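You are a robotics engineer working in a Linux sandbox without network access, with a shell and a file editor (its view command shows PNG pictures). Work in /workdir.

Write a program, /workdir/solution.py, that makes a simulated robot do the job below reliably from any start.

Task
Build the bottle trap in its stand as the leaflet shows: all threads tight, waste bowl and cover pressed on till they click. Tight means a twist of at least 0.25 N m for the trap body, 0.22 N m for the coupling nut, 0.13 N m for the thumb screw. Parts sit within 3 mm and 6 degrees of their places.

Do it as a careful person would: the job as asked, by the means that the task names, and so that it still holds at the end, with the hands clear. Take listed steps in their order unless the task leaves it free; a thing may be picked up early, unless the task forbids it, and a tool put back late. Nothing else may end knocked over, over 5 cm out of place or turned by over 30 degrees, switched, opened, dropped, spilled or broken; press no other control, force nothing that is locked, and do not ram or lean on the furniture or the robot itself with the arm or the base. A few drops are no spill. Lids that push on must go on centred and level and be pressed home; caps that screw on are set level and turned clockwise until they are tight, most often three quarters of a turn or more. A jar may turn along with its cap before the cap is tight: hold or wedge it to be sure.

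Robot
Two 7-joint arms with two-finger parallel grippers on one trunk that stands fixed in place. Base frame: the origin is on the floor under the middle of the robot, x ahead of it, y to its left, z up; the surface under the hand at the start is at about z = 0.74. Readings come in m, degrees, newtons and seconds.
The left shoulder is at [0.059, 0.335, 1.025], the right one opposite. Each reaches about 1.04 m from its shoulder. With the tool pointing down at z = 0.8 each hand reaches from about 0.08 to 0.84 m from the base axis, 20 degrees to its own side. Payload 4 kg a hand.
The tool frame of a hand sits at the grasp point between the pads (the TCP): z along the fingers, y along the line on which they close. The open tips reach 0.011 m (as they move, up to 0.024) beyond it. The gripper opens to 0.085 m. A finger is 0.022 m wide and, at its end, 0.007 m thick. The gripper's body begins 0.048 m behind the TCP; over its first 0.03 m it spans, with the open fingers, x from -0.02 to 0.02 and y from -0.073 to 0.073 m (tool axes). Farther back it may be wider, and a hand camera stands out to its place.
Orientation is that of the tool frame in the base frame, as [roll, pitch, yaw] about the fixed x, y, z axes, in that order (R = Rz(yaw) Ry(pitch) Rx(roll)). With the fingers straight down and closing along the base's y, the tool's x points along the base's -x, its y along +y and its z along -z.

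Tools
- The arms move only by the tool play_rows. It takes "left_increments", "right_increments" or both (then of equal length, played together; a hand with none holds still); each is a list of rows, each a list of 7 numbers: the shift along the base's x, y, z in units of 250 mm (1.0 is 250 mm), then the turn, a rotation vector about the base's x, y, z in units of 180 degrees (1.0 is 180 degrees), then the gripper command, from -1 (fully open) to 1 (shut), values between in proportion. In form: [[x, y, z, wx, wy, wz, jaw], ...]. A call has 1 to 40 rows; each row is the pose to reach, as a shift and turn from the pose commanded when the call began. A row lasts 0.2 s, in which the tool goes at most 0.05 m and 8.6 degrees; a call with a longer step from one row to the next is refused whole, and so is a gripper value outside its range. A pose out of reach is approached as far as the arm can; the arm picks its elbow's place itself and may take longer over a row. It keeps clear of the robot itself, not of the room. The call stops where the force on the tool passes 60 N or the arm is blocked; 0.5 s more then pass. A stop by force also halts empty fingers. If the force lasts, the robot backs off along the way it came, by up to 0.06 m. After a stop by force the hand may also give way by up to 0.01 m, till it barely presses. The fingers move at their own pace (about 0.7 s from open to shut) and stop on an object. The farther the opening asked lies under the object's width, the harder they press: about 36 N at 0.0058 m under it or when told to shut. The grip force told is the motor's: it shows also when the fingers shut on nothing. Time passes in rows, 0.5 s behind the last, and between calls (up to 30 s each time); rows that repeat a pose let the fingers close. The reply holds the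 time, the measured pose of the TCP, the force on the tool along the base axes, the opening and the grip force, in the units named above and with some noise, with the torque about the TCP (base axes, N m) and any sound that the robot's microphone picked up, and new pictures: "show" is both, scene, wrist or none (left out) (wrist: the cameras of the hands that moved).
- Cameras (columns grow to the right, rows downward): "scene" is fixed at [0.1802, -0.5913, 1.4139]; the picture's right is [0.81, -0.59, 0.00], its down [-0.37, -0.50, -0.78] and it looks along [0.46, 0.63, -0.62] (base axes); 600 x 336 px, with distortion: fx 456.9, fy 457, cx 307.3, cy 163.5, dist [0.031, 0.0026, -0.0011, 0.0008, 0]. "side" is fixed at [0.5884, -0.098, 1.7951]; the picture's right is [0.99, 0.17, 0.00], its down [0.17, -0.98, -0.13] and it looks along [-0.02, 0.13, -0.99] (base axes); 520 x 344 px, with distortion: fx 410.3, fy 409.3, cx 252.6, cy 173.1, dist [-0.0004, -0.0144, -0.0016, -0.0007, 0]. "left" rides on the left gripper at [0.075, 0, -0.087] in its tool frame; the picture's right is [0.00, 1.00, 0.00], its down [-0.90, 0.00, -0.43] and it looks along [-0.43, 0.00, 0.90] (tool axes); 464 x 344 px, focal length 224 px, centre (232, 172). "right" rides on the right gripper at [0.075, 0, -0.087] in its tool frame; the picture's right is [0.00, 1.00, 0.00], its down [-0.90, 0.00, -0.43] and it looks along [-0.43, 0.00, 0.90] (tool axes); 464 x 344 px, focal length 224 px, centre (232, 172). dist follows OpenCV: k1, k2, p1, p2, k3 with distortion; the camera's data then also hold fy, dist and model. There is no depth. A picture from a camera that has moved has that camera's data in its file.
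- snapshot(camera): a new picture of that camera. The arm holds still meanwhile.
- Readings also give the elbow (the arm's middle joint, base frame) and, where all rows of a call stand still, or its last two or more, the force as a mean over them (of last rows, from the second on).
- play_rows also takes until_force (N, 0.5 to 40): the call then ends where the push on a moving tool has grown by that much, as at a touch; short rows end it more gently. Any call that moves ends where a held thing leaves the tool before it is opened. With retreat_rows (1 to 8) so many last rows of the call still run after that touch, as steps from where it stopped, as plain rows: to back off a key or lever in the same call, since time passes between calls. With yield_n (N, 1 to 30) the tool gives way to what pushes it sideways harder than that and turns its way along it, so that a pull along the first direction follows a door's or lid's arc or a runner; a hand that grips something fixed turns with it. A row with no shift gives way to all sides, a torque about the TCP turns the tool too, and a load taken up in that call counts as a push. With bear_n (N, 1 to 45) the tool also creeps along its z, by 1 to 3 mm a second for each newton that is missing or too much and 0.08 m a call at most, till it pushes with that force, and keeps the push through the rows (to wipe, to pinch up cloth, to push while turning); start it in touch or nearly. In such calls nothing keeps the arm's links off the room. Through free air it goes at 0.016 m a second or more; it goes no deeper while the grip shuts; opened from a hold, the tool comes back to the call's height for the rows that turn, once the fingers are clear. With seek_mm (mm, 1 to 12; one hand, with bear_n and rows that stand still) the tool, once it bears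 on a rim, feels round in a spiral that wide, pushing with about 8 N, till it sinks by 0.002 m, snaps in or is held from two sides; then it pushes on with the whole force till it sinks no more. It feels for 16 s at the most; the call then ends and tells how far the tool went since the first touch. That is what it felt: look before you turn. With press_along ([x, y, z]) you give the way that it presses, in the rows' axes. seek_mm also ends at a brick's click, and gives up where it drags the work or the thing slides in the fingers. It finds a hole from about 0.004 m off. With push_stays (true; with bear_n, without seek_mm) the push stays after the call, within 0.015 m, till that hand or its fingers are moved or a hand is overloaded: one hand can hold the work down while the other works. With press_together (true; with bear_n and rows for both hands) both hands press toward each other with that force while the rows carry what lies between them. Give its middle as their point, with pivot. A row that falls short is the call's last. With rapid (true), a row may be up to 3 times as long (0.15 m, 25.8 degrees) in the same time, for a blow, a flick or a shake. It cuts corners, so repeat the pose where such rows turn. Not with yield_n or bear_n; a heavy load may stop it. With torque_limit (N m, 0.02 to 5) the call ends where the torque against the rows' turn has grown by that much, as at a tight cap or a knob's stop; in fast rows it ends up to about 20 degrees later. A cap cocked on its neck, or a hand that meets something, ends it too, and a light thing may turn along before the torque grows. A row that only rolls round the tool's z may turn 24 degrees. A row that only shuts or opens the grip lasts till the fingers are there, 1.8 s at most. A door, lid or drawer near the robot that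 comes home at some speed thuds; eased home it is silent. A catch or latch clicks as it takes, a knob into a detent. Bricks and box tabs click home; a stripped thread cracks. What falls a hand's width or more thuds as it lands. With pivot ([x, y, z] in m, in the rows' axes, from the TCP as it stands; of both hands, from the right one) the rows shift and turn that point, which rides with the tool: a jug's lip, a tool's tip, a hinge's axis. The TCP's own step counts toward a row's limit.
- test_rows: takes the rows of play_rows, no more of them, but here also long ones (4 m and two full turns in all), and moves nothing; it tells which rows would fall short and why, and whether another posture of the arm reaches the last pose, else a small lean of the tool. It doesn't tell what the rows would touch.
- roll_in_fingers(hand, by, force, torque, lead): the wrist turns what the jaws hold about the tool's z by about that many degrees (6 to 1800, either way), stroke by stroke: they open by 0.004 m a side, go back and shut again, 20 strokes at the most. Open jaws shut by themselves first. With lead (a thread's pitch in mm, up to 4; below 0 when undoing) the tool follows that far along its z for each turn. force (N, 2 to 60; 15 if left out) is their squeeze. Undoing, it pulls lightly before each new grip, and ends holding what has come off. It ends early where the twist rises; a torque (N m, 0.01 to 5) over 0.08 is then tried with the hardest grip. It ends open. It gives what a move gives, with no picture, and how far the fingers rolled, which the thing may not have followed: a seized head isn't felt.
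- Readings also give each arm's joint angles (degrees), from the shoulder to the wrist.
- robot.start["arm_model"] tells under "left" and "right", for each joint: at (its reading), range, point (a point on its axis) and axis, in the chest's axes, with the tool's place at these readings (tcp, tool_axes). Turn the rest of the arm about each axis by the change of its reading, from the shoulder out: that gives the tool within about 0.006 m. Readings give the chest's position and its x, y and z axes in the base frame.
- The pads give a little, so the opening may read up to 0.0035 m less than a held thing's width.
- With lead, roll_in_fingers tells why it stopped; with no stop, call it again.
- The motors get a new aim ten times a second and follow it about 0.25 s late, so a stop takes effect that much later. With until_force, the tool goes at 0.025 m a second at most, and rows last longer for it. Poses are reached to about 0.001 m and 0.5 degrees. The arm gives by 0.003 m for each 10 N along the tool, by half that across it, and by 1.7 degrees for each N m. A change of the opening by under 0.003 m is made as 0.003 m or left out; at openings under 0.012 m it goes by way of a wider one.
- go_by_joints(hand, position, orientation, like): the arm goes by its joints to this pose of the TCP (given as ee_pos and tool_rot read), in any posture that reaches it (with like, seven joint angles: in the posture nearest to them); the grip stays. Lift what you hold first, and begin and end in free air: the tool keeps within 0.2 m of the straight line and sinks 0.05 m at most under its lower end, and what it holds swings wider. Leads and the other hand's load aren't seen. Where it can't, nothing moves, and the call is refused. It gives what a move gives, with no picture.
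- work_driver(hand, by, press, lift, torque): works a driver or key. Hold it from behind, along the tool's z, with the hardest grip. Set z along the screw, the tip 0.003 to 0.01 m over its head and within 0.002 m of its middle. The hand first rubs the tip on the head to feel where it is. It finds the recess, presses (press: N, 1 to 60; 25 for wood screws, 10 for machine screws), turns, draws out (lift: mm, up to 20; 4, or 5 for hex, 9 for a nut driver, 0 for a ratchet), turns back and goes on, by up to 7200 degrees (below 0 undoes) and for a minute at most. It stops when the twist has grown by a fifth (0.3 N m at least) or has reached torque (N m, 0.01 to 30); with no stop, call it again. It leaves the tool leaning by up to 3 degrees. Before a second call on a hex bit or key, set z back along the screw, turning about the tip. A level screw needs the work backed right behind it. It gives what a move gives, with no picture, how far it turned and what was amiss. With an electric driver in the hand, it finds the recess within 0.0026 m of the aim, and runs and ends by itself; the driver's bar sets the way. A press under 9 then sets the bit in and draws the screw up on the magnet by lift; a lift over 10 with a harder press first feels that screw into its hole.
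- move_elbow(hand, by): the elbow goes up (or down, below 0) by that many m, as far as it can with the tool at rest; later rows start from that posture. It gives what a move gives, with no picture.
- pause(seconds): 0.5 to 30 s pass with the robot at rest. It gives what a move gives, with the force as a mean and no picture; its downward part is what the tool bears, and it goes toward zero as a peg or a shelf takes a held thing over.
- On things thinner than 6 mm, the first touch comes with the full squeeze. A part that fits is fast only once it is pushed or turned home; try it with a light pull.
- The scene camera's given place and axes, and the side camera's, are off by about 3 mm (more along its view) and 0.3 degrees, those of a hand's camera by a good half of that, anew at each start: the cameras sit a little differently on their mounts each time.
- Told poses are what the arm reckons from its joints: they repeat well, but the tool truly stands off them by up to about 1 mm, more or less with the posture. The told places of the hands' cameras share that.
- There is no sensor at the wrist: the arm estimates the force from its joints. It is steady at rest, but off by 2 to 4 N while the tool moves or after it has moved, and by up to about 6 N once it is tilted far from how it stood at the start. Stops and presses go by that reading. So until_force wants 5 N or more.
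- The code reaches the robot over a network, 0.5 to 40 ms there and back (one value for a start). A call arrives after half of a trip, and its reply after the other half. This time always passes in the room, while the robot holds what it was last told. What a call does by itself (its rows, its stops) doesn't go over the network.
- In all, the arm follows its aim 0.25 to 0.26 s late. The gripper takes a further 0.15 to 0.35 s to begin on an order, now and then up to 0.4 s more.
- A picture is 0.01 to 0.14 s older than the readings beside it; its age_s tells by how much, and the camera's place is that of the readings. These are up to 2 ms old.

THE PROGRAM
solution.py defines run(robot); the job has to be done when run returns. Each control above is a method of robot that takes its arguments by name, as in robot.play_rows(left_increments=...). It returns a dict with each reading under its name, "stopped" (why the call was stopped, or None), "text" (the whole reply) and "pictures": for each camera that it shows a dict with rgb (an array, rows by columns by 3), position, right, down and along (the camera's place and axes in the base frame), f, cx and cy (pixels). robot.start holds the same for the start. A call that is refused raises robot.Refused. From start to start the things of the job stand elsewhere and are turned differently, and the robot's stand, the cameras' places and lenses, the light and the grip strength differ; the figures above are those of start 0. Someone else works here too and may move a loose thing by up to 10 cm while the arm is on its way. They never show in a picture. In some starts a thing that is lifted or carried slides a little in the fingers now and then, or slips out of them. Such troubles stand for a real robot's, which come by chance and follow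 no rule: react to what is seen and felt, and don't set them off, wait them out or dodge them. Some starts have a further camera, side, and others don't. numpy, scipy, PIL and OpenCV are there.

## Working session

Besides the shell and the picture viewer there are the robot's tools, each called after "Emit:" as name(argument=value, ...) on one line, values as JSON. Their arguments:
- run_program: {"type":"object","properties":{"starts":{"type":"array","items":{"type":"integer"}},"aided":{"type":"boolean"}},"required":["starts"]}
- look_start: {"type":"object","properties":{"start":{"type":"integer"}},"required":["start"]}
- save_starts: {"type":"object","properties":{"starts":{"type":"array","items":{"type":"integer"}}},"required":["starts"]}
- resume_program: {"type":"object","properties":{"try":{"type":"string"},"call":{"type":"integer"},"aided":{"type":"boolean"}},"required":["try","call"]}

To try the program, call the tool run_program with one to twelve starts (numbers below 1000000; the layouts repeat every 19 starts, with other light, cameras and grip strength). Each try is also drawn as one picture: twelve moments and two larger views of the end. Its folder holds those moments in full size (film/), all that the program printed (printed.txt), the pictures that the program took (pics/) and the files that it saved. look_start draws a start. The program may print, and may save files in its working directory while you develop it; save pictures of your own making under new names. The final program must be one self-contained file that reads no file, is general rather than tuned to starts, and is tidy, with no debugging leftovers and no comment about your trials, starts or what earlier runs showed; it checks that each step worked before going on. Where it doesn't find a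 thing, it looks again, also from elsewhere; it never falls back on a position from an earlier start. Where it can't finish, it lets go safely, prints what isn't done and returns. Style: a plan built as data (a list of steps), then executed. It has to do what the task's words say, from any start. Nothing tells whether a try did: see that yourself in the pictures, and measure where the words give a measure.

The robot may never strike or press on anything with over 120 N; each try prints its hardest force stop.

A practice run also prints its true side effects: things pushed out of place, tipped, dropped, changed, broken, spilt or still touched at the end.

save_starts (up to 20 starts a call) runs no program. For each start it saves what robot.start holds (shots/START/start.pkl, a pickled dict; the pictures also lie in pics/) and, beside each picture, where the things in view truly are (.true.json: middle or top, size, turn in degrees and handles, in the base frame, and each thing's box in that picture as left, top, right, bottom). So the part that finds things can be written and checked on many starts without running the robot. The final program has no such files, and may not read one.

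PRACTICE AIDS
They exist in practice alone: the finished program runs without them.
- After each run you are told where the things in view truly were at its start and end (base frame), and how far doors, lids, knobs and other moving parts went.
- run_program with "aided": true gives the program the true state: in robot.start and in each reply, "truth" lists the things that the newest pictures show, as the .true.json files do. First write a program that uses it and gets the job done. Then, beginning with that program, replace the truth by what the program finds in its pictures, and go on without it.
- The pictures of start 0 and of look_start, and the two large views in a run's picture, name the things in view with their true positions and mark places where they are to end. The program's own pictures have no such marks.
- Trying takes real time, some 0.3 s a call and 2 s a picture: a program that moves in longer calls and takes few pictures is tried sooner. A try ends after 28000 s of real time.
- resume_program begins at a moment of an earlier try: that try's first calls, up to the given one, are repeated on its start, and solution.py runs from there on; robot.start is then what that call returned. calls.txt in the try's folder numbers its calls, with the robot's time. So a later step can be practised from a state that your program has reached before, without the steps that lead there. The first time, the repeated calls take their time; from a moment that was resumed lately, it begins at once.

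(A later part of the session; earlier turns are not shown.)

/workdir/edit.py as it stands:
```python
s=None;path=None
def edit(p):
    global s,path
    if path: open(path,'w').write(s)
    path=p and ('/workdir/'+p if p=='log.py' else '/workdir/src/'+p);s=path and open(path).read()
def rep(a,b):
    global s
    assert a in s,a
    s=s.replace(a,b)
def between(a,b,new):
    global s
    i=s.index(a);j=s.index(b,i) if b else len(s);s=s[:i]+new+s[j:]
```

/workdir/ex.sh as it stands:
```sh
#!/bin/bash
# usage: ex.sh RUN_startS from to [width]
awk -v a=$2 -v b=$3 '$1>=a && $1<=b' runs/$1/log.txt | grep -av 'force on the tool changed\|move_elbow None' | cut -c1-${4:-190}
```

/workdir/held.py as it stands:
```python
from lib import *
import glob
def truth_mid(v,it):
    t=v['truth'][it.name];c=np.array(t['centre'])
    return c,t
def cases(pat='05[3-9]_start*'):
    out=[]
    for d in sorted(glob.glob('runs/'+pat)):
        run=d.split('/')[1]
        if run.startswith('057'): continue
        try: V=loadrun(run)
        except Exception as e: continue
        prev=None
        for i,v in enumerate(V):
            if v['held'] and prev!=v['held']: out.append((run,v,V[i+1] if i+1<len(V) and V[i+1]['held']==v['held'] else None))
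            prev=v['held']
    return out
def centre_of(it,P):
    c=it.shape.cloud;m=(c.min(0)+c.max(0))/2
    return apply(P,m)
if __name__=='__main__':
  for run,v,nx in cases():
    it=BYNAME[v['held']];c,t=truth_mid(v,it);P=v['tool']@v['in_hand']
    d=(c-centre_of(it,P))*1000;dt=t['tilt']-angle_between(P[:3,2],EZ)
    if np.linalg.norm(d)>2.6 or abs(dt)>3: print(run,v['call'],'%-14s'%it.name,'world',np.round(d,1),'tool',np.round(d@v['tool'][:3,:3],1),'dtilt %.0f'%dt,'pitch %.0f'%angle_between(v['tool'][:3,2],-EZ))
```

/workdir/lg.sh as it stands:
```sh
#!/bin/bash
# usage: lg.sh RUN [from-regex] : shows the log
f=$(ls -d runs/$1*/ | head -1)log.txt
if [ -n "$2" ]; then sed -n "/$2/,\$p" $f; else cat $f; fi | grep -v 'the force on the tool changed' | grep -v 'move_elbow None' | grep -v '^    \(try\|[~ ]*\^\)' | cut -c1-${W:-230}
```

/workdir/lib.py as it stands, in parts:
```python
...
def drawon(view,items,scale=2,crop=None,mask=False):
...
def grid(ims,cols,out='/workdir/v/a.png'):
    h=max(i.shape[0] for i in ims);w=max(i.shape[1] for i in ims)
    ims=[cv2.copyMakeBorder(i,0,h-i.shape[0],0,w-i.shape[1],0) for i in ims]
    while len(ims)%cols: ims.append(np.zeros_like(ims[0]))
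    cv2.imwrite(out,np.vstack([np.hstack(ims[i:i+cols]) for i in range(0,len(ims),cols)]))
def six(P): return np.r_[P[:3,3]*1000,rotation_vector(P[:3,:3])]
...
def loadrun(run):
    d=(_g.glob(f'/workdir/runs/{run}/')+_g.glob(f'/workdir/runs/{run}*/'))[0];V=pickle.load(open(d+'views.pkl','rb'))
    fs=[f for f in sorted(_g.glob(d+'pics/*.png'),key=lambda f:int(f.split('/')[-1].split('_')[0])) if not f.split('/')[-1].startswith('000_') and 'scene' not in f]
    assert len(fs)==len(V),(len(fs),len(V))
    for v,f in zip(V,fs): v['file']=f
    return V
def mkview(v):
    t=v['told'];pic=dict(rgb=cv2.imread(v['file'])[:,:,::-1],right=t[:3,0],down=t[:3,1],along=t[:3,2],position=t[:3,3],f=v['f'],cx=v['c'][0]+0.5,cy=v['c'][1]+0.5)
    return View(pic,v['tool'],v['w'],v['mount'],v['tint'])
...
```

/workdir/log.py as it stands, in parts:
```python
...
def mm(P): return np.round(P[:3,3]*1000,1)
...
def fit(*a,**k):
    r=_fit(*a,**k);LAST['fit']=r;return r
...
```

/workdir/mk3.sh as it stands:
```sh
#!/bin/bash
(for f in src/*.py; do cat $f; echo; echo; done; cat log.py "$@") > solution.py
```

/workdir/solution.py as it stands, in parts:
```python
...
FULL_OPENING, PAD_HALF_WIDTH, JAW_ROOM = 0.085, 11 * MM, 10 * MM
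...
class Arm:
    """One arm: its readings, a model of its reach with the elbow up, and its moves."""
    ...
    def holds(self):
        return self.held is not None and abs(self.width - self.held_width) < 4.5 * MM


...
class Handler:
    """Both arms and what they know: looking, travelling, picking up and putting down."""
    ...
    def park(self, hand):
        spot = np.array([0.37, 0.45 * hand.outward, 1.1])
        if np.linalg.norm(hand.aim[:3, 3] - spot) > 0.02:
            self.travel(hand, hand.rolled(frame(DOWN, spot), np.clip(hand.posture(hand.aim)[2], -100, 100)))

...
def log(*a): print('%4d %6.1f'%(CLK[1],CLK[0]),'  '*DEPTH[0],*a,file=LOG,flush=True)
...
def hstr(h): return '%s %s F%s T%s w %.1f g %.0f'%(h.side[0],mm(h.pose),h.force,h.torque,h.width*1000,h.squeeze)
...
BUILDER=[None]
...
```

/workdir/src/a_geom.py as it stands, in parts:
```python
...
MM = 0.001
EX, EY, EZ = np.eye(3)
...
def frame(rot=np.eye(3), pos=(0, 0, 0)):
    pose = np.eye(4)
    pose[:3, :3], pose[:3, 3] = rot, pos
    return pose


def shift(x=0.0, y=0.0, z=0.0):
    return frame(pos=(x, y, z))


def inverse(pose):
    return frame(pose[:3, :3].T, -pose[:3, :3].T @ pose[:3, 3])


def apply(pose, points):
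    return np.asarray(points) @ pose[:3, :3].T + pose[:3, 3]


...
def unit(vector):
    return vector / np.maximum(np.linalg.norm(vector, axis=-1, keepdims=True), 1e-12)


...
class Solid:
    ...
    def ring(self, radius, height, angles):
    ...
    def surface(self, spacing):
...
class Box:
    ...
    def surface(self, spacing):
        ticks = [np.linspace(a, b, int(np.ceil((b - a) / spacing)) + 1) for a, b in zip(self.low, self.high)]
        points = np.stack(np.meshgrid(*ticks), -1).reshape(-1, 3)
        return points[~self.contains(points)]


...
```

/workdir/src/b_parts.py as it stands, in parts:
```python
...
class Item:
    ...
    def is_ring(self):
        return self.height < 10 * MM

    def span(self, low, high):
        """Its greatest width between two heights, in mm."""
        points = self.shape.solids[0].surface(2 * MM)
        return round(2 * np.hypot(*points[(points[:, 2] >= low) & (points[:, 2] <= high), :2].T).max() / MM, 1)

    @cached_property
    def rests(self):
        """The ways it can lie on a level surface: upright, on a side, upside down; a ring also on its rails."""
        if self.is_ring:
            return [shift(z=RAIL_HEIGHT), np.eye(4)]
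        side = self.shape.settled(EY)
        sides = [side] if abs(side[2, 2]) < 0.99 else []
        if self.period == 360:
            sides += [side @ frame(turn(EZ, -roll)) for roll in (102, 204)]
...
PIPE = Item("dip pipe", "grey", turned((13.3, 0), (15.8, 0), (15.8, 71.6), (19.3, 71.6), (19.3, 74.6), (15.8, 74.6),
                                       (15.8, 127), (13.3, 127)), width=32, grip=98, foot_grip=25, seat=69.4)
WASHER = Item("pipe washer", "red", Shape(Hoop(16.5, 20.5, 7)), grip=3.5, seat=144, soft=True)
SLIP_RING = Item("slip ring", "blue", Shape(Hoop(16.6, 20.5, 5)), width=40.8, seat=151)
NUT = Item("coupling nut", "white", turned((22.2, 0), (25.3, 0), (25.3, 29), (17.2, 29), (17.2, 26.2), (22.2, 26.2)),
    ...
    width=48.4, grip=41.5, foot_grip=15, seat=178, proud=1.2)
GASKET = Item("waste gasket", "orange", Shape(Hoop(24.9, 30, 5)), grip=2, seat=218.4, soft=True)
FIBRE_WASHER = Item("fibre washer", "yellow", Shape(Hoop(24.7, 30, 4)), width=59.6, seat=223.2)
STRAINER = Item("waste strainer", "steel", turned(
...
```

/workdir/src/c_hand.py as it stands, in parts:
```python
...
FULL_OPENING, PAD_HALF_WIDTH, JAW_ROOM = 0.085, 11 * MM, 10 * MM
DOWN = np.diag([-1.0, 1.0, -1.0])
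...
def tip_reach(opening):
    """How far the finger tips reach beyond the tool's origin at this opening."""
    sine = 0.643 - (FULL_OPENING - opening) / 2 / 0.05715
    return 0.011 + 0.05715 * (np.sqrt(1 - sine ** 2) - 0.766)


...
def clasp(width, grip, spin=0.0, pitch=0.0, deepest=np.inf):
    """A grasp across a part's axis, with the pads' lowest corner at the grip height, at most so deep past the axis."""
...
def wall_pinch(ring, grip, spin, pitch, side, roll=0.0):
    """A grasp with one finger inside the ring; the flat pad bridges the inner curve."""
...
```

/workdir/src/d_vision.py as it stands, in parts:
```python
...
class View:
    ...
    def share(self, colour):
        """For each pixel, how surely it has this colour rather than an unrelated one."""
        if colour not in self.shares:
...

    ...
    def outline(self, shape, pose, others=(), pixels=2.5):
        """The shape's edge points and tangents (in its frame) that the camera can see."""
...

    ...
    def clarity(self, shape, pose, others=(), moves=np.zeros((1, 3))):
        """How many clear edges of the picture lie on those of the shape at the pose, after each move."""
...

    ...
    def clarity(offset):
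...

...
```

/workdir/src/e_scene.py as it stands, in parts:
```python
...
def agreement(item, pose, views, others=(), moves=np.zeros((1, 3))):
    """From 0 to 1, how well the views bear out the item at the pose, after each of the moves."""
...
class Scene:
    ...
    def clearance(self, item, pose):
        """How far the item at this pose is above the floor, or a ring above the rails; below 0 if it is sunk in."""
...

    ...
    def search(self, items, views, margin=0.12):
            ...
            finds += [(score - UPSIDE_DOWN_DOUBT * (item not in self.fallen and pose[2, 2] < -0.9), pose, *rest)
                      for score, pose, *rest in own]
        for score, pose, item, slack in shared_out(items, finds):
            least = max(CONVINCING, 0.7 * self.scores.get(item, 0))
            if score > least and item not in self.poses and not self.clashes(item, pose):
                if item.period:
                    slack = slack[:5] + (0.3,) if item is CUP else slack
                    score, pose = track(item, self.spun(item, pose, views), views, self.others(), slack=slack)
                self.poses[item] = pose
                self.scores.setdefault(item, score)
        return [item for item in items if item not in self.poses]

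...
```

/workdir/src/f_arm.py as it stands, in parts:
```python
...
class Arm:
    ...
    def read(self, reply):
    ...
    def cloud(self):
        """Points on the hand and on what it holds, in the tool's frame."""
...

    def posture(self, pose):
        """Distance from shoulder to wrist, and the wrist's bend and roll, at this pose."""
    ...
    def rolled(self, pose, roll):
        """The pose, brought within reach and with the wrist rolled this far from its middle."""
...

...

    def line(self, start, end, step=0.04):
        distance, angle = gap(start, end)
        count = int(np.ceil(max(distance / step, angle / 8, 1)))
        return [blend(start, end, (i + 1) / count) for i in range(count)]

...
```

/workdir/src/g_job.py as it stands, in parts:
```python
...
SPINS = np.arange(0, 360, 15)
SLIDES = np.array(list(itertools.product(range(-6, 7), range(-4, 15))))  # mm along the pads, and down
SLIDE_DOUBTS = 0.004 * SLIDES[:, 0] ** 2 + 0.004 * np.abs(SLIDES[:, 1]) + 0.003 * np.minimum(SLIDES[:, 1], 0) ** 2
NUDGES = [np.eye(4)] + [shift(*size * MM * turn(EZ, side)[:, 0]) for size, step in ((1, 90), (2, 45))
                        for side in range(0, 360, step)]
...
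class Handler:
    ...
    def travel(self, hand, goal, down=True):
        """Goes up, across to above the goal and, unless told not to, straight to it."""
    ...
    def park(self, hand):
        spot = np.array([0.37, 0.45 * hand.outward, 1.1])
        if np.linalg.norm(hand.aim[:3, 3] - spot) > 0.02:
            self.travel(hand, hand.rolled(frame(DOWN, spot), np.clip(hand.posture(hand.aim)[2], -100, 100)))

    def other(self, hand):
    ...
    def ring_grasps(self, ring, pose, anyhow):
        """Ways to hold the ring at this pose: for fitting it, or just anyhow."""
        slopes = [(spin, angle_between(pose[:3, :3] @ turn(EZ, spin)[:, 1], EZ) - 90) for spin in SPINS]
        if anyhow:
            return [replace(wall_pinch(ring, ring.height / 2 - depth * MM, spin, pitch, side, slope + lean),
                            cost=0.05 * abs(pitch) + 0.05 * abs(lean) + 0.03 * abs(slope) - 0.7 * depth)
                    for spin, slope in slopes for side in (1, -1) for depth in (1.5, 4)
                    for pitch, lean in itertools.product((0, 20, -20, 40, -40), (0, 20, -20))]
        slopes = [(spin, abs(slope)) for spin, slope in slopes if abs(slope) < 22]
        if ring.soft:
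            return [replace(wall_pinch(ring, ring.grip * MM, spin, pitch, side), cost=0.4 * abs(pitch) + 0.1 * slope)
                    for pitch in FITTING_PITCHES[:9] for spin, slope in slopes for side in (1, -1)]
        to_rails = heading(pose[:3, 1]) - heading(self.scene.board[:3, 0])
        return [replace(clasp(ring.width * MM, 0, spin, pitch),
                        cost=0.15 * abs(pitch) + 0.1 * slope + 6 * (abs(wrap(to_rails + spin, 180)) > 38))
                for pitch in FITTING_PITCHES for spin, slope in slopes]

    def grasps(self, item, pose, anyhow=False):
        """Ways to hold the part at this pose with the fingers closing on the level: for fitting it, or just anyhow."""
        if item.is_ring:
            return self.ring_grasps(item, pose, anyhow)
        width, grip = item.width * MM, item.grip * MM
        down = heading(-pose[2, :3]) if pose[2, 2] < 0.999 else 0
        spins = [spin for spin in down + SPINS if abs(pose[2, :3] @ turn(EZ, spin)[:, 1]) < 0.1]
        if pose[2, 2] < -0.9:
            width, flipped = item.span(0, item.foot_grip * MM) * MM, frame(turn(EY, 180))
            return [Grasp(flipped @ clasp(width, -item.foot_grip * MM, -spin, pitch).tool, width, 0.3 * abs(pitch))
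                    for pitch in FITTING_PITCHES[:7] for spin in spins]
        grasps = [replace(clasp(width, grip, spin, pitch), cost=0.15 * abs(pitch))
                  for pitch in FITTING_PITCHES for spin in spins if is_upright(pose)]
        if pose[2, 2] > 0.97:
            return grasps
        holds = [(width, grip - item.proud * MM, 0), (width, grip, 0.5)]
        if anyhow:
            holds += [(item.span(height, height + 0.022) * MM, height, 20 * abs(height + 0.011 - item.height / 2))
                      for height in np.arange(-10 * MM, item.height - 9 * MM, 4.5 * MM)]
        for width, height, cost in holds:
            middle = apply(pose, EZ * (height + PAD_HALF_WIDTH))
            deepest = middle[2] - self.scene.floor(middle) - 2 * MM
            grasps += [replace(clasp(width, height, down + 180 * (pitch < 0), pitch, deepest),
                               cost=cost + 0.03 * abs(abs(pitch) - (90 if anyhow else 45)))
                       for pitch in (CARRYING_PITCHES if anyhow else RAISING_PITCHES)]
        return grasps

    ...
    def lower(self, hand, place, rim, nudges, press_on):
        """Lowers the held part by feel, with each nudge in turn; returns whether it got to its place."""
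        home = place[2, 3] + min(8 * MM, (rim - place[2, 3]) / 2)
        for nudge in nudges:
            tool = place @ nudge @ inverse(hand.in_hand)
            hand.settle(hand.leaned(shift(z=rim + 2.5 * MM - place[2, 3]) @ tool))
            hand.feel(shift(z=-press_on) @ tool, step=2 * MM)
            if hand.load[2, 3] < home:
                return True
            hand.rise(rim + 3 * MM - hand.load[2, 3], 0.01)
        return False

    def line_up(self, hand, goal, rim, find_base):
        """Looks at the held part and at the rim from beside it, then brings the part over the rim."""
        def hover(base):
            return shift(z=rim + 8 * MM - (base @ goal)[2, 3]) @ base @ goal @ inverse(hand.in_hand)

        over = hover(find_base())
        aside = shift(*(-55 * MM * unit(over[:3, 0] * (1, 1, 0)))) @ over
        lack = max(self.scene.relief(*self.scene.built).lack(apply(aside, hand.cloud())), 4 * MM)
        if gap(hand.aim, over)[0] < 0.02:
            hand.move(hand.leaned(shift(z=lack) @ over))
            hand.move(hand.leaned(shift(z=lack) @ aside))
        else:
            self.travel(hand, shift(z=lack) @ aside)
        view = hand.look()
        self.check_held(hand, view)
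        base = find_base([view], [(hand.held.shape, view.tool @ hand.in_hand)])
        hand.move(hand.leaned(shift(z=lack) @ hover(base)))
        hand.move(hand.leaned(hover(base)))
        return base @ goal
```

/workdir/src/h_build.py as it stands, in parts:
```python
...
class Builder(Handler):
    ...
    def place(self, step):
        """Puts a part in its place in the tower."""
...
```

```bash
cd /workdir; ./ex.sh 059_start14 208 300 210 | head -32; echo; ./ex.sh 059_start15 186 245 210; grep -a 'trap body' runs/059_start1[45]/log.txt | grep -a TRUE | grep -av ':.*:.*:' | head -0
```

```text
 210  312.4      find_tower: shown 0.63 stand 0.79 yaw -0.1/-90.0 | trap cup 0.62 [584.6  -0.2 776.1] yaw 59.9 tilt 0.0 TRUE [586.   0.] yaw -90.0 tilt 0 z [0.776, 0.834]
 210  312.4    examine: True 0.67/0.57 [584.6  -0.2 816.2] yaw -0.1 tilt 0.0 TRUE [586.   0.] yaw -94.0 tilt 0 z [0.816, 0.821]
 210  312.4  place ==== trap body
 210  312.4    relocate ('trap body', {'upright': True})
 210  312.4    relocate ('trap body', {})
 210  312.4      pick trap body left pitch 90 w 59 cost 4.2 posture [ 0.62 59.95 66.69] -> [ 0.47 39.95 69.9 ]
 216  345.0        confirm: 0.66/0.68 [650.9 379.  786. ] yaw 20.6 tilt 90.3 TRUE [682. 349.] yaw 21.0 tilt 90 z [0.729, 0.825]
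 219  347.2        confirm: 0.57/0.68 [651.2 379.4 786. ] yaw 20.6 tilt 90.2 TRUE [682. 349.] yaw 21.0 tilt 90 z [0.729, 0.825]
 235  362.1  recover #### Trouble('the fingers missed the trap body')
 239  369.0  place ==== trap body
 239  369.0    search ['trap body']
 254  390.9    search: [('trap body', '[653.6 383.2 787.1] yaw 13.0 tilt 91.0', 'TRUE [681. 349.] yaw 12.0 tilt 90 z [0.73, 0.825]')]
 254  390.9    relocate ('trap body', {'upright': True})
 254  390.9      pick trap body left pitch 75 w 59 cost 6.2 posture [   0.64   68.99 -118.84] -> [ 0.42 76.21 -6.7 ]
 257  422.9        confirm: 0.85/0.68 [654.  383.3 787.2] yaw 13.0 tilt 91.1 TRUE [681. 349.] yaw 12.0 tilt 90 z [0.73, 0.825]
 260  425.1        confirm: 0.82/0.68 [653.6 383.2 787.2] yaw 13.0 tilt 91.1 TRUE [681. 349.] yaw 12.0 tilt 90 z [0.73, 0.825]
 272  437.0        grip: l [669.4 311.3 797.6] F[-1.6 -0.9 -1.8] T[ 0.4  -0.36 -0.15] w 58.8 g 29
 277  446.6      check_held: in hand [68.3  0.3 30.6] axis [-55.34  -0.3  -14.86] | [525.  280.2 903.1] yaw -0.1 tilt 0.1 TRUE [525. 280.] yaw 1.0 tilt 3 z [0.901, 0.982]
 279  450.7      feel: True l [520.5 290.8 841.9] F[ 2.8  1.  -2. ] T[-0.27 -0.15 -0.72] w 52.0 g 28 goal [520.1 291.7 826.1] foot 768.0
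 279  450.7      let_go  part [525.1 280.1 768. ] yaw -0.1 tilt 0.2
 281  452.8      search ['trap body']
 296  475.8      search: [('trap body', '[523.1 282.  755.8] yaw -4.3 tilt 0.1', 'TRUE [524. 281.] yaw -4.0 tilt 0 z [0.756, 0.832]')]
 296  475.8    pick trap body left pitch 0 w 42 cost 3.4 posture [  0.49  46.49 -17.17] -> [ 0.65 76.11 25.51]
 300  495.9      confirm: 0.76/0.68 [523.3 282.  755.8] yaw -4.2 tilt 0.0 TRUE [524. 281.] yaw -4.0 tilt 0 z [0.756, 0.832]

 187  290.9      find_tower: shown 0.63 stand 0.81 yaw 0.1/-90.0 | trap cup 0.63 [586.7 -50.1 775.9] yaw 59.9 tilt 0.0 TRUE [586. -50.] yaw -150.0 tilt 0 z [0.776, 0.834]
 187  290.9    examine: True 0.70/0.61 [586.7 -50.1 816. ] yaw -15.1 tilt 0.0 TRUE [585. -49.] yaw -106.0 tilt 0 z [0.816, 0.821]
 187  290.9  place ==== trap body
 187  290.9    relocate ('trap body', {'upright': True})
 187  290.9      pick trap body left pitch 75 w 59 cost 9.5 posture [ 0.72 99.46  7.18] -> [  0.68 105.84 134.86]
 192  316.1        confirm: 0.80/0.86 [601.2 205.7 787.1] yaw 67.1 tilt 91.2 TRUE [644. 208.] yaw 67.0 tilt 90 z [0.741, 0.821]
 195  318.3        confirm: 0.74/0.86 [600.8 205.9 787. ] yaw 67.1 tilt 91.3 TRUE [644. 208.] yaw 67.0 tilt 90 z [0.741, 0.821]
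 211  333.7  recover #### Trouble('the fingers missed the trap body')
 216  341.7  place ==== trap body
 216  341.7    search ['trap body']
 232  367.0    search: [('trap body', '[595.  206.6 786.3] yaw 69.3 tilt 91.1', 'TRUE [637. 210.] yaw 68.0 tilt 90 z [0.741, 0.821]')]
 232  367.0    relocate ('trap body', {'upright': True})
 232  367.0      pick trap body left pitch 75 w 42 cost 8.6 posture [ 0.72 99.05  5.69] -> [  0.68 106.13 134.5 ]
 237  399.7        confirm: 0.80/0.86 [594.7 206.8 786.2] yaw 68.8 tilt 91.1 TRUE [637. 210.] yaw 68.0 tilt 90 z [0.741, 0.821]
 240  402.1        confirm: 0.76/0.86 [594.3 207.  786.1] yaw 68.7 tilt 91.1 TRUE [637. 210.] yaw 68.0 tilt 90 z [0.741, 0.821]
```

```bash
cd /workdir; for s in 1 15; do W=190 ./lg.sh 059_start$s 'wring ====' | grep -a 'wring\|push 26\|bears' | cut -c1-50,95-190; done; ./ex.sh 059_start7 340 470 215 | grep -av 'stroke\|confirm' | head -32
```

```text
 995 1269.3  wring ==== thumb screw
 996 1269.3    wring [-105.0, -39.0, -91.0]
1141 1494.3      bear_and_roll: push 26 left 0 r [.32 -0.34 -0.05] w 27.5 g 0 [95.0, -43.0, -90.0]
1148 1527.7      bears_twist: True
1162 1548.2      bear_and_roll: push 26 left 0 r [.33 -0.13 -0.08] w 27.5 g 0 [80.0, -44.0, -90.0]
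1173 1571.2      bears_twist: True
1185 1590.2      bear_and_roll: push 26 left 0 r [.17 -0.24  0.08] w 27.5 g 0 [78.0, -45.0, -90.0]
1190 1608.8      bears_twist: True
1049 1388.1  wring ==== thumb screw
1050 1388.1    wring [-155.0, -139.0, -26.0]
1192 1605.4      bear_and_roll: push 26 left 0 r [.04  0.68 -0.02] w 27.5 g 0 [90.0, -148.0, -26.0]
1202 1626.3      bears_twist: True
1216 1645.7      bear_and_roll: push 26 left 0 r [.11  0.54 -0.01] w 28.1 g 0 [62.0, -150.0, -26.0]
1221 1663.2      bears_twist: True
1235 1683.4      bear_and_roll: push 26 left 0 r [09 0.48 0.13] w 28.1 g 0 [57.0, -151.0, -26.0]
1245 1704.6      bears_twist: True
 358  502.7      grip: l [550.5 220.8 877.7] F[-1.4 -2.   1.7] T[ 0.28 -0.2   0.09] w 31.6 g 36
 362  507.5    check_held: in hand [  0.4   0.2 121.7] axis [ -0.14  -0.25 -57.3 ] | [538.3  26.5 908.4] yaw -14.7 tilt 0.2 TRUE [538.  25.] yaw -109.0 tilt 1 z [0.898, 1.026]
 362  507.5    find_tower: shown 0.59 stand 0.77 yaw 0.3/-90.0 | trap body 0.71 [585.9   1.1 820.7] yaw -91.3 tilt 0.0 TRUE [587.   1.] yaw -86.0 tilt 0 z [0.821, 0.897]
 367  519.4    feel: True l [586.2   1.2 956.7] F[-0.5 -0.9  1.9] T[ 0.18 -0.17  0.15] w 31.2 g 35 goal [585.6   0.8 942.8] foot 835.0
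 373  524.9    check_held: in hand [  3.7   1.2 121.8] axis [ -0.04  -0.21 -57.3 ] | [539.2  25.1 908.1] yaw -14.7 tilt 0.2 TRUE [537.  26.] yaw -109.0 tilt 1 z [0.898, 1.026]
 373  524.9    find_tower: shown 0.59 stand 0.79 yaw 0.3/-90.0 | trap body 0.73 [585.9   1.  820.7] yaw -91.3 tilt 0.0 TRUE [586.   1.] yaw -84.0 tilt 0 z [0.821, 0.897]
 378  530.1    feel: True l [ 584.5    3.1 1027.8] F[-0.5 -1.   2.2] T[ 0.22 -0.01  0.13] w 31.2 g 35 goal [583.1   3.4 942.9] foot 906.0
 384  535.0    check_held: in hand [ -3.3   1.7 120.8] axis [  3.94  -0.22 -57.16] | [530.8  31.4 905.9] yaw -14.8 tilt 4.3 TRUE [532.  31.] yaw -109.0 tilt 4 z [0.894, 1.024]
 384  535.0    find_tower: shown 0.59 stand 0.69 yaw 0.3/-90.0 | trap body 0.00 [586.8   5.1 820.7] yaw -91.3 tilt 0.0 TRUE [564.  -6.] yaw -85.0 tilt 20 z [0.813, 0.921]
 389  541.1    feel: True l [ 586.2    6.3 1027.5] F[-1.2 -1.   1.7] T[ 0.16 -0.04  0.08] w 31.2 g 36 goal [584.1   8.3 941.8] foot 907.0
 393  544.8    feel: True l [ 583.9    7.5 1026.3] F[-1.  -1.5  0.6] T[ 0.38 -0.17  0.1 ] w 31.6 g 36 goal [583.3   9.6 941.8] foot 905.7
 397  548.0    feel: True l [ 583.1    8.3 1026.1] F[-1.2 -1.3  2.8] T[ 0.11 -0.24  0.13] w 31.2 g 36 goal [582.1   8.9 941.8] foot 905.4
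 401  551.7    feel: True l [ 582.7    7.8 1025.5] F[-1.6 -1.6  1.7] T[ 0.32 -0.2   0.03] w 31.6 g 36 goal [582.8   7.6 941.8] foot 904.8
 407  556.6    check_held: in hand [-11.8   1.8 121.6] axis [  7.86  -0.12 -56.76] | [532.   36.5 905.3] yaw -14.3 tilt 4.1 TRUE [535.  36.] yaw -108.0 tilt 4 z [0.897, 1.028]
 407  556.6    find_tower: shown 0.63 stand 0.79 yaw -0.0/-90.0 | trap body 0.30 [581.8   4.8 820.7] yaw -91.6 tilt 0.0 TRUE [575.   9.] yaw -84.0 tilt 10 z [0.817, 0.911]
 412  562.8    feel: True l [ 580.9    7.9 1025. ] F[-1.3 -0.4  1.9] T[-0.04 -0.17  0.2 ] w 31.2 g 36 goal [580.2   8.2 943.1] foot 903.1
 417  567.2    feel: True l [ 580.5   10.2 1025. ] F[-1.3 -1.5  2.4] T[ 0.09 -0.21  0.1 ] w 31.2 g 36 goal [580.    9.7 943.1] foot 903.0
 422  571.5    feel: True l [ 579.4   10.3 1025.1] F[-2.1 -0.1  2.8] T[ 0.07 -0.19  0.03] w 31.2 g 36 goal [578.8  10.6 943.1] foot 903.1
 427  575.6    feel: True l [ 577.9   10.8 1025. ] F[-1.8  0.1  1.7] T[ 0.07 -0.36  0.09] w 31.2 g 36 goal [577.3  10.4 943.1] foot 903.0
 432  580.0    feel: True l [ 576.2    9.4 1025. ] F[-1.6 -1.1  1.6] T[ 0.17 -0.3   0.09] w 31.2 g 35 goal [576.4   9.2 943.1] foot 903.0
 437  584.4    feel: True l [ 577.3    7.1 1025. ] F[-1.2 -0.2  3.1] T[ 0.09 -0.27  0.15] w 31.2 g 36 goal [576.6   7.7 943.1] foot 903.0
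 442  588.8    feel: True l [ 578.2    6.7 1024.8] F[-1.7 -0.7  2.5] T[0.2  0.01 0.05] w 31.2 g 36 goal [577.8   6.7 943.1] foot 902.8
 447  593.2    feel: True l [ 579.7    6.4 1024.7] F[-1.4  0.   2.8] T[ 0.05 -0.07  0.07] w 31.2 g 35 goal [579.3   6.9 943.1] foot 902.7
 449  594.7  recover #### Trouble('the dip pipe does not go in')
 451  596.8    put_away dip pipe
 454  599.8      check_held: in hand [-29.4   2.2 118.1] axis [ 16.73  -0.08 -54.8 ] | [473.  174.9 916.4] yaw -0.3 tilt 9.0 TRUE [482. 173.] yaw -95.0 tilt 9 z [0.907, 1.04]
 456  603.5      feel: True l [484.7 174.4 883.1] F[-2.6 -0.8  2. ] T[ 0.12 -0.16  0.17] w 31.2 g 36 goal [484.9 174.2 873.7] foot 761.6
 456  603.5      let_go  part [489.7 170.8 761.6] yaw -0.5 tilt 0.3
 459  608.4  place ==== dip pipe
 459  608.4    pick dip pipe left pitch 0 w 32 cost 3.7 posture [ 0.49 50.92 24.89] -> [ 0.66 80.2  -2.15]
```

```bash
cd /workdir; cat > q4.py <<'EOF'
from lib import *
V=loadrun('059_start7');v=[v for v in V if v['call']==362][0];view=mkview(v);P=v['tool']@v['in_hand']
print([ '%.2f'%agreement(PIPE,shift(z=-d*MM)@P,[view])[0] for d in range(-2,15)])
ims=[drawon(view,[],2,(130,100,340,344)),drawon(view,[(PIPE.shape,P)],2,(130,100,340,344)),drawon(view,[(PIPE.shape,shift(z=-0.0103)@P)],2,(130,100,340,344))]
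grid(ims,3)
EOF
python q4.py; cat q2.py | head -30
```

```text
['0.34', '0.37', '0.38', '0.40', '0.43', '0.43', '0.43', '0.40', '0.43', '0.43', '0.45', '0.46', '0.45', '0.48', '0.45', '0.43', '0.41']
from held import *
import sys,types
C=[c for c in cases('05[568]_start*') if c[0]!='055_start1']
k=int(sys.argv[1]);C=C[k::2]
rng=np.random.default_rng(k);R={}
for run,v,nx in C:
    it=BYNAME[v['held']];c,t=truth_mid(v,it);view=mkview(v)
    if t['tilt']>30: continue
    for up in (0,3,7):
        if up and rng.random()<0.5: continue
        h=types.SimpleNamespace(held=it,holds=lambda:True,width=v['w'],in_hand=inverse(view.tool)@shift(z=up*MM)@view.tool@v['in_hand'])
        Handler.check_held(None,h,view);P=view.tool@h.in_hand
        d=(centre_of(it,P)-c)*1000;dt=angle_between(P[:3,2],EZ)-t['tilt'];e=(np.hypot(*d[:2]),abs(d[2]),abs(dt));R.setdefault(up,[]).append(e)
        if e[0]>2.6 or e[1]>2.6 or e[2]>3.5: print(run,v['call'],it.name,'up',up,np.round(d,1),'dtilt %.1f'%dt,flush=True)
for up,e in R.items(): print('up',up,len(e),'rms',np.sqrt(np.mean(np.square(e),0)))
```

View /workdir/v/a.png

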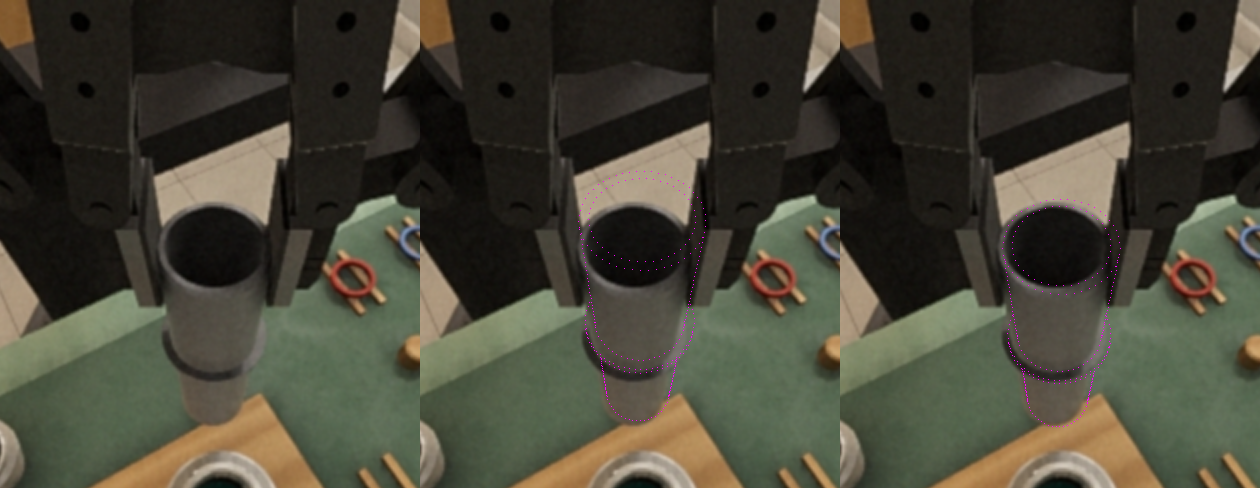

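```bash
cd /workdir; cat > q4.py <<'EOF'
from lib import *
V=loadrun('059_start7');v=[v for v in V if v['call']==362][0];view=mkview(v);pose=v['tool']@v['in_hand'];item=PIPE
axes=view.tool[:3,:3];tips=apply(view.tool,EZ*tip_reach(v['w']));slack=(1,1,0.7,0.3,0.4,0.5)
for d in range(0,15,2):
    p=fit(item.shape,shift(z=-d*MM)@pose,[view],slack,radius=3,axes=axes,centre=tips)
    pts,tg=view.outline(item.shape,p,pixels=4)
    print(d,'%.2f'%agreement(item,p,[view])[0],'clar %.2f'%(view.clarity(item.shape,p)[0]/len(view.outline(item.shape,p)[0])),six(inverse(view.tool)@p)[:3])
slides = SLIDES @ [unit(np.cross(axes[:, 1], EZ)), -EZ] * MM
a=agreement(item,pose,[view],(),slides)-SLIDE_DOUBTS;print(SLIDES[np.argsort(-a)[:6]].tolist(),np.sort(-a)[:6])
print(view.raw[250,232],view.image[250,232],view.share('grey')[[215,225,250,270,295],232])
EOF
python q4.py
```

```text
0 0.39 clar 0.19 [  0.384   0.189 121.698]
2 0.40 clar 0.19 [ -0.038   0.121 123.598]
4 0.40 clar 0.19 [  0.017   0.139 125.632]
6 0.52 clar 0.28 [  0.591   1.422 127.717]
8 0.54 clar 0.34 [  0.363   1.418 129.751]
10 0.60 clar 0.44 [  0.293   1.964 131.752]
12 0.60 clar 0.46 [ -0.367   1.948 133.381]
14 0.56 clar 0.39 [ -0.631   1.627 135.466]
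[[-1, 0], [-2, 0], [-2, 3], [-3, 2], [-1, 1], [-3, 1]] [-0.444 -0.435 -0.429 -0.429 -0.429 -0.428]
[177.695 162.173 138.375] [171.357 160.824 151.279] [0.216 0.929 0.931 0.661 0.97 ]
```

```bash
cd /workdir; cat > e1.py <<'EOF'
from edit import *
edit('g_job.py')
between("SLIDES = ","NUDGES = ",'''SLIDES = np.array(list(itertools.product(range(-6, 7), (-1.5, 0, 1.5), range(-4, 15))))  # mm along and across the pads, and down
SLIDE_DOUBTS = 0.004 * (np.sum(SLIDES[:, :2] ** 2, 1) + np.abs(SLIDES[:, 2]) + np.minimum(SLIDES[:, 2], 0) ** 2)
''')
rep("[unit(np.cross(axes[:, 1], EZ)), -EZ]","[unit(np.cross(axes[:, 1], EZ)), axes[:, 1], -EZ]")
rep("min(8 * MM, (rim - place[2, 3]) / 2)","min(15 * MM, (rim - place[2, 3]) / 2)")
rep("apply(aside, hand.cloud())), 4 * MM)","apply(aside, hand.cloud())), 10 * MM)")
rep('''        spot = np.array([0.37, 0.45 * hand.outward, 1.1])
        if np.linalg.norm(hand.aim[:3, 3] - spot) > 0.02:
            self.travel(hand, hand.rolled(frame(DOWN, spot), np.clip(hand.posture(hand.aim)[2], -100, 100)))
''','''        spot = np.array([0.43, 0.54 * hand.outward, 1.09])
        if np.linalg.norm(hand.aim[:3, 3] - spot) > 0.02:
            self.travel(hand, hand.rolled(frame(DOWN, spot), np.clip(hand.posture(hand.aim)[2], -100, 100)))
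        hand.unwind()
''')
rep('''            holds += [(item.span(height, height + 0.022) * MM, height, 20 * abs(height + 0.011 - item.height / 2))
                      for height in np.arange(-10 * MM, item.height - 9 * MM, 4.5 * MM)]
''','''            holds += [(item.span(middle, 12 * MM) * MM, middle - PAD_HALF_WIDTH, 20 * abs(middle - item.height / 2))
                      for middle in np.arange(0, item.height + 2 * MM, 4 * MM)
                      if item.span(middle, 12 * MM) < item.span(middle, 5 * MM) + 1]
''')
rep("item.span(0, item.foot_grip * MM) * MM","item.span(0, item.foot_grip * MM) * MM")
rep('''            return [replace(wall_pinch(ring, ring.grip * MM, spin, pitch, side), cost''','''            grip = max(ring.grip - 0.6 * sum(part is ring for part, _, _ in self.used_grips), 0.7) * MM
            return [replace(wall_pinch(ring, grip, spin, pitch, side), cost''')
rep("clasp(ring.width * MM, 0, spin, pitch)","clasp(ring.width * MM, ring.grip * MM, spin, pitch)")
edit('b_parts.py')
between("    def span(","    @cached_property",'''    def span(self, height, reach):
        """Its greatest width within some reach of a height, in mm."""
        points = self.shape.solids[0].surface(2 * MM)
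        return round(2 * np.hypot(*points[np.abs(points[:, 2] - height) <= reach, :2].T).max(initial=0) / MM, 1)

''')
rep("grip=3.5, seat=144","grip=2.7, seat=144");rep("grip=2, seat=218.4","grip=1.7, seat=218.4")
rep("width=40.8, seat=151","width=40.8, grip=0.5, seat=151");rep("width=59.6, seat=223.2","width=59.6, grip=0.5, seat=223.2")
edit('f_arm.py')
rep('''    def line(self, start''','''    def unwind(self):
        """Turns a shoulder back that has spun round on the way; the hand has to be in free air."""
        if abs(self.joints[0]) > 110:
            angles = Rotation.from_matrix(self.aim[:3, :3]).as_euler("xyz", degrees=True)
            self.read(self.robot.go_by_joints(hand=self.side, position=(self.aim[:3, 3] - self.correction).tolist(),
                                              orientation=angles.tolist(), like=[0, 20, 0, 90, 0, 70, self.joints[6]]))
            self.aim = self.pose

    def line(self, start''')
edit('e_scene.py')
rep('''                self.poses[item] = pose
                self.scores''','''                afloat = self.clearance(item, pose)
                self.poses[item] = shift(z=-afloat * (afloat < 2.5 * MM)) @ pose
                self.scores''')
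edit(None)
EOF
python e1.py; sed -i 's/up in (0,3,7)/up in (0,3,7,11)/; s/05\[568\]_start/05[689]_start/' q2.py; (python q2.py 0 > o0.txt 2>&1 &); python q2.py 1 > o1.txt 2>&1; sleep 15; cat o0.txt o1.txt | cut -c1-120
```

```text
056_start1 855 waste bowl up 3 [ 0.7 -0.3  3.2] dtilt 0.3
056_start1 855 waste bowl up 11 [ 1.2 -0.2  3.2] dtilt 0.3
056_start3 1125 thumb screw up 0 [-0.2 -0.  -5.7] dtilt -0.8
058_start0 147 hair sieve up 3 [ 1.3 -0.3  3.6] dtilt 0.1
058_start0 147 hair sieve up 11 [ 2.  -0.7  3.2] dtilt 0.2
058_start0 479 pipe washer up 7 [ 0.7 -1.1  2.7] dtilt 1.7
058_start0 880 waste strainer up 3 [ 0.7 -1.2  2.7] dtilt -0.9
058_start0 880 waste strainer up 11 [ 1.6 -1.1  2.6] dtilt -0.9
058_start0 962 thumb screw up 7 [ 0.8 -2.1  5.3] dtilt -0.8
058_start0 962 thumb screw up 11 [ 0.7 -2.2  9.3] dtilt -0.8
058_start10 501 pipe washer up 3 [-0.  -0.2  2.9] dtilt -1.8
058_start10 501 pipe washer up 7 [-0.  -0.2  2.9] dtilt -1.8
058_start10 501 pipe washer up 11 [-0.  -0.2  2.9] dtilt -1.8
058_start11 116 hair sieve up 7 [ 1.2 -0.5  3.4] dtilt 0.2
058_start11 116 hair sieve up 11 [ 1.2 -0.5  3.4] dtilt 0.2
058_start11 471 trap body up 3 [ 0.  -0.2  3.5] dtilt 0.3
058_start11 471 trap body up 7 [-0.  -0.2  7.9] dtilt 0.4
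058_start11 471 trap body up 11 [ 0.1 -0.3 10.4] dtilt 0.3
058_start11 644 dip pipe up 7 [ 0.5 -1.   4. ] dtilt 0.2
058_start2 74 trap cup up 3 [-0.8 -0.2  2.8] dtilt 0.1
058_start2 74 trap cup up 7 [-0.3 -0.7  3.6] dtilt 0.1
058_start2 284 trap body up 3 [0.2 1.6 3.3] dtilt -1.6
058_start2 284 trap body up 11 [ 0.3  1.7 12. ] dtilt -1.8
058_start2 449 dip pipe up 3 [-1.4 -0.5  2.7] dtilt -0.8
058_start2 449 dip pipe up 7 [-0.2 -1.1  6.1] dtilt -0.9
058_start2 751 waste bowl up 3 [ 0.1 -0.6  3.4] dtilt 0.0
058_start2 981 thumb screw up 0 [-0.4  1.2  3.2] dtilt -0.8
058_start2 981 thumb screw up 3 [-0.6  1.1  6. ] dtilt -0.8
058_start2 981 thumb screw up 11 [-2.8 -0.3  7. ] dtilt -0.8
058_start7 71 trap cup up 11 [ 1.3 -1.   4.3] dtilt -0.8
058_start7 671 waste bowl up 3 [ 0.7 -0.8  3.5] dtilt -0.8
058_start7 851 waste cover up 3 [ 0.8 -1.5  2.7] dtilt -0.5
058_start8 473 dip pipe up 3 [ 1.6 -1.2  3.3] dtilt 0.1
058_start8 473 dip pipe up 7 [ 1.9 -1.1  7.3] dtilt 0.2
058_start8 570 slip ring up 7 [ 1.9 -1.6  2.7] dtilt 0.0
058_start8 570 slip ring up 11 [ 1.9 -1.6  2.7] dtilt 0.0
058_start8 904 fibre washer up 3 [ 1.6 -1.   3.1] dtilt 0.2
058_start8 990 thumb screw up 11 [ 1.6 -0.7  9.8] dtilt 0.3
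059_start1 72 trap cup up 3 [ 1.1 -0.4  2.7] dtilt 0.3
059_start1 146 cup seal up 0 [ 0.4 -0.2 -0.2] dtilt -4.2
059_start1 335 dip pipe up 7 [ 0.5 -0.5  5.9] dtilt -0.9
059_start1 335 dip pipe up 11 [ 0.3 -0.6  4.4] dtilt -0.9
059_start1 962 thumb screw up 11 [-1.4 -2.1  3.2] dtilt 0.2
059_start13 462 dip pipe up 3 [-0.3  0.4  2.9] dtilt -0.8
059_start13 462 dip pipe up 11 [ 0.7 -0.3  2.7] dtilt -0.9
059_start14 277 trap body up 7 [-0.2  0.2  7.3] dtilt -2.8
059_start14 277 trap body up 11 [-0.2  0.2 11.6] dtilt -2.8
059_start14 466 dip pipe up 0 [ 0.5 -0.2  6.7] dtilt 0.1
059_start14 466 dip pipe up 7 [-0.1 -0.   3.1] dtilt 0.2
059_start14 466 dip pipe up 11 [ 0.4 -0.3  5.9] dtilt 0.1
059_start14 805 waste bowl up 7 [ 0.6 -0.2  3.5] dtilt -0.6
059_start15 448 dip pipe up 7 [2.2 0.4 7. ] dtilt 0.4
059_start15 550 slip ring up 0 [0.9 0.3 2.3] dtilt -3.9
059_start15 550 slip ring up 3 [0.4 0.7 1.3] dtilt -3.9
059_start15 550 slip ring up 7 [0.9 0.3 2.3] dtilt -3.9
059_start15 550 slip ring up 11 [0.4 0.7 1.3] dtilt -3.9
059_start7 482 dip pipe up 3 [-0.1 -0.6  2.9] dtilt -0.7
059_start7 482 dip pipe up 11 [-0.2 -0.8  2.8] dtilt -0.7
up 0 93 rms [1.218 1.243 0.94 ]
up 3 52 rms [1.288 2.368 0.952]
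up 7 51 rms [1.28  3.052 1.031]
up 11 50 rms [1.469 4.095 0.952]
056_start1 553 pipe washer up 3 [0.  0.7 2.7] dtilt -0.9
056_start1 553 pipe washer up 11 [0.3 0.5 3.5] dtilt -0.8
056_start3 273 trap body up 3 [-0.  -2.   2.9] dtilt -0.7
056_start3 273 trap body up 7 [ 0.  -2.   6.4] dtilt -0.6
056_start3 273 trap body up 11 [ 0.1 -1.9 10.8] dtilt -0.7
056_start9 822 waste gasket up 11 [ 1.8 -2.1  3.1] dtilt 1.6
056_start9 1005 thumb screw up 11 [ 0.8 -1.7  9. ] dtilt 0.2
058_start0 115 trap cup up 7 [2.1 0.3 2.9] dtilt 0.2
058_start0 435 dip pipe up 3 [1.6 0.  3.5] dtilt -0.6
058_start0 1412 waste cover up 7 [ 0.6 -0.6  3. ] dtilt 0.1
058_start10 1006 thumb screw up 0 [-0.8  2.1 -2.8] dtilt -1.8
058_start10 1006 thumb screw up 3 [-1.7  1.4  3. ] dtilt -1.9
058_start10 1006 thumb screw up 7 [-1.6  2.4  5.4] dtilt -1.9
058_start10 1006 thumb screw up 11 [-1.1  1.3 11.6] dtilt -1.8
058_start11 298 hair sieve up 3 [ 0.6 -0.4  3.2] dtilt 0.3
058_start11 689 pipe washer up 3 [1.  0.4 2.7] dtilt -0.5
058_start11 1013 waste gasket up 7 [0.2 1.1 3.9] dtilt 1.3
058_start2 495 pipe washer up 3 [-0.7 -1.1  2.7] dtilt 0.4
058_start8 193 cup seal up 0 [ 1.9 -1.9 -0. ] dtilt 0.1
058_start8 193 cup seal up 7 [ 2.  -0.7  2.7] dtilt -0.8
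058_start8 193 cup seal up 11 [ 2.  -0.4  3.2] dtilt -0.0
058_start8 521 pipe washer up 7 [0.6 0.3 4.5] dtilt 2.4
058_start8 1453 waste cover up 3 [ 1.8 -0.9  2.9] dtilt -0.5
058_start8 1453 waste cover up 11 [ 1.9 -1.1 11.3] dtilt 8.0
059_start1 785 waste gasket up 0 [-0.5 -1.   1.7] dtilt -4.9
059_start13 323 trap body up 11 [1.5 0.1 3.4] dtilt 0.3
059_start13 694 coupling nut up 3 [1.  0.2 3.1] dtilt 0.2
059_start14 499 pipe washer up 3 [0.5 0.7 1.9] dtilt 4.1
059_start14 499 pipe washer up 11 [1.5 1.3 4.9] dtilt 1.1
059_start15 67 trap cup up 3 [0.7 0.9 3.3] dtilt 0.1
059_start15 128 cup seal up 0 [0.1 0.7 1.4] dtilt -3.7
059_start15 490 pipe washer up 11 [1.  0.9 1.1] dtilt -3.6
059_start15 803 waste gasket up 7 [ 2.2 -1.5  4.4] dtilt 3.8
059_start15 931 waste strainer up 0 [ 0.5  0.5 -0.3] dtilt -4.8
059_start7 142 cup seal up 0 [-0.3  0.1 -1.2] dtilt -3.8
059_start7 142 cup seal up 3 [-0.3  0.1 -1.2] dtilt -3.8
059_start7 362 dip pipe up 7 [ 0.3 -1.2  2.9] dtilt -0.7
up 0 91 rms [1.228 0.819 1.113]
up 3 46 rms [1.189 1.838 0.957]
up 7 44 rms [1.445 2.239 0.981]
up 11 43 rms [1.34  3.643 1.621]
```

```bash
cd /workdir; cat > y4.py <<'EOF'
ATTEMPTS=6
import random
RNG=random.Random();DROP={'t':None,'done':set(),'p':0.45}
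_grip=Arm.grip
def grip(h,item,width):
    _grip(h,item,width);DROP['t']=None
    if item not in BUILDER[0].scene.built and item not in DROP['done']:
        DROP['done'].add(item)
        if RNG.random()<DROP['p']: DROP['t']=CLK[0]+RNG.uniform(1,16)
Arm.grip=grip
_play=Arm.play
def play(h,poses,**o):
    if h.held and h.holds() and DROP['t'] and CLK[0]+0.2*len(poses)+0.5>DROP['t']:
        k=int(np.clip((DROP['t']-CLK[0])/0.2-1,0,len(poses)-1));DROP['t']=None
        rows=list(h.rows(h.aim,poses[:k+3][:36]))
        for r in rows[k:]: r[6]=float(1-2*min(h.width+0.008,0.085)/FULL_OPENING)
        h.read(h.robot.play_rows(**{h.side+'_increments':rows},**o));h.aim=h.pose
        log('#### DROP',h.held.name,'foot',mm(h.load),'from tower %.0f'%(np.linalg.norm((h.load-BUILDER[0].scene.stand)[:2,3])*1000))
        _play(h,[h.aim]);return 'the held thing left the tool'
    return _play(h,poses,**o)
Arm.play=play
EOF
cat > y5.py <<'EOF'
_survey=Handler.survey
def survey(b):
    _survey(b);h=b.hands[0];b.park(h)
    try:
        h.read(h.robot.go_by_joints(hand=h.side,position=(h.aim[:3,3]-h.correction).tolist(),orientation=Rotation.from_matrix(h.aim[:3,:3]).as_euler('xyz',degrees=True).tolist(),like=[150,-20,170,90,0,70,float(h.joints[6])]));h.aim=h.pose
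        log('FLIP',h.joints,hstr(h));b.park(h);log('FLIP back',h.joints,hstr(h))
    except h.robot.Refused as e: log('FLIP refused',e)
Handler.survey=survey
EOF
cat y4.py y5.py > y6.py; ./mk3.sh y6.py; python -c "import ast;ast.parse(open('solution.py').read())"; (nohup nice python mc.py trap\ cup,body,dip,nut,bowl,strainer,screw,cover 14 > mc1.txt 2>&1 &)
```

```text
(no output)
```

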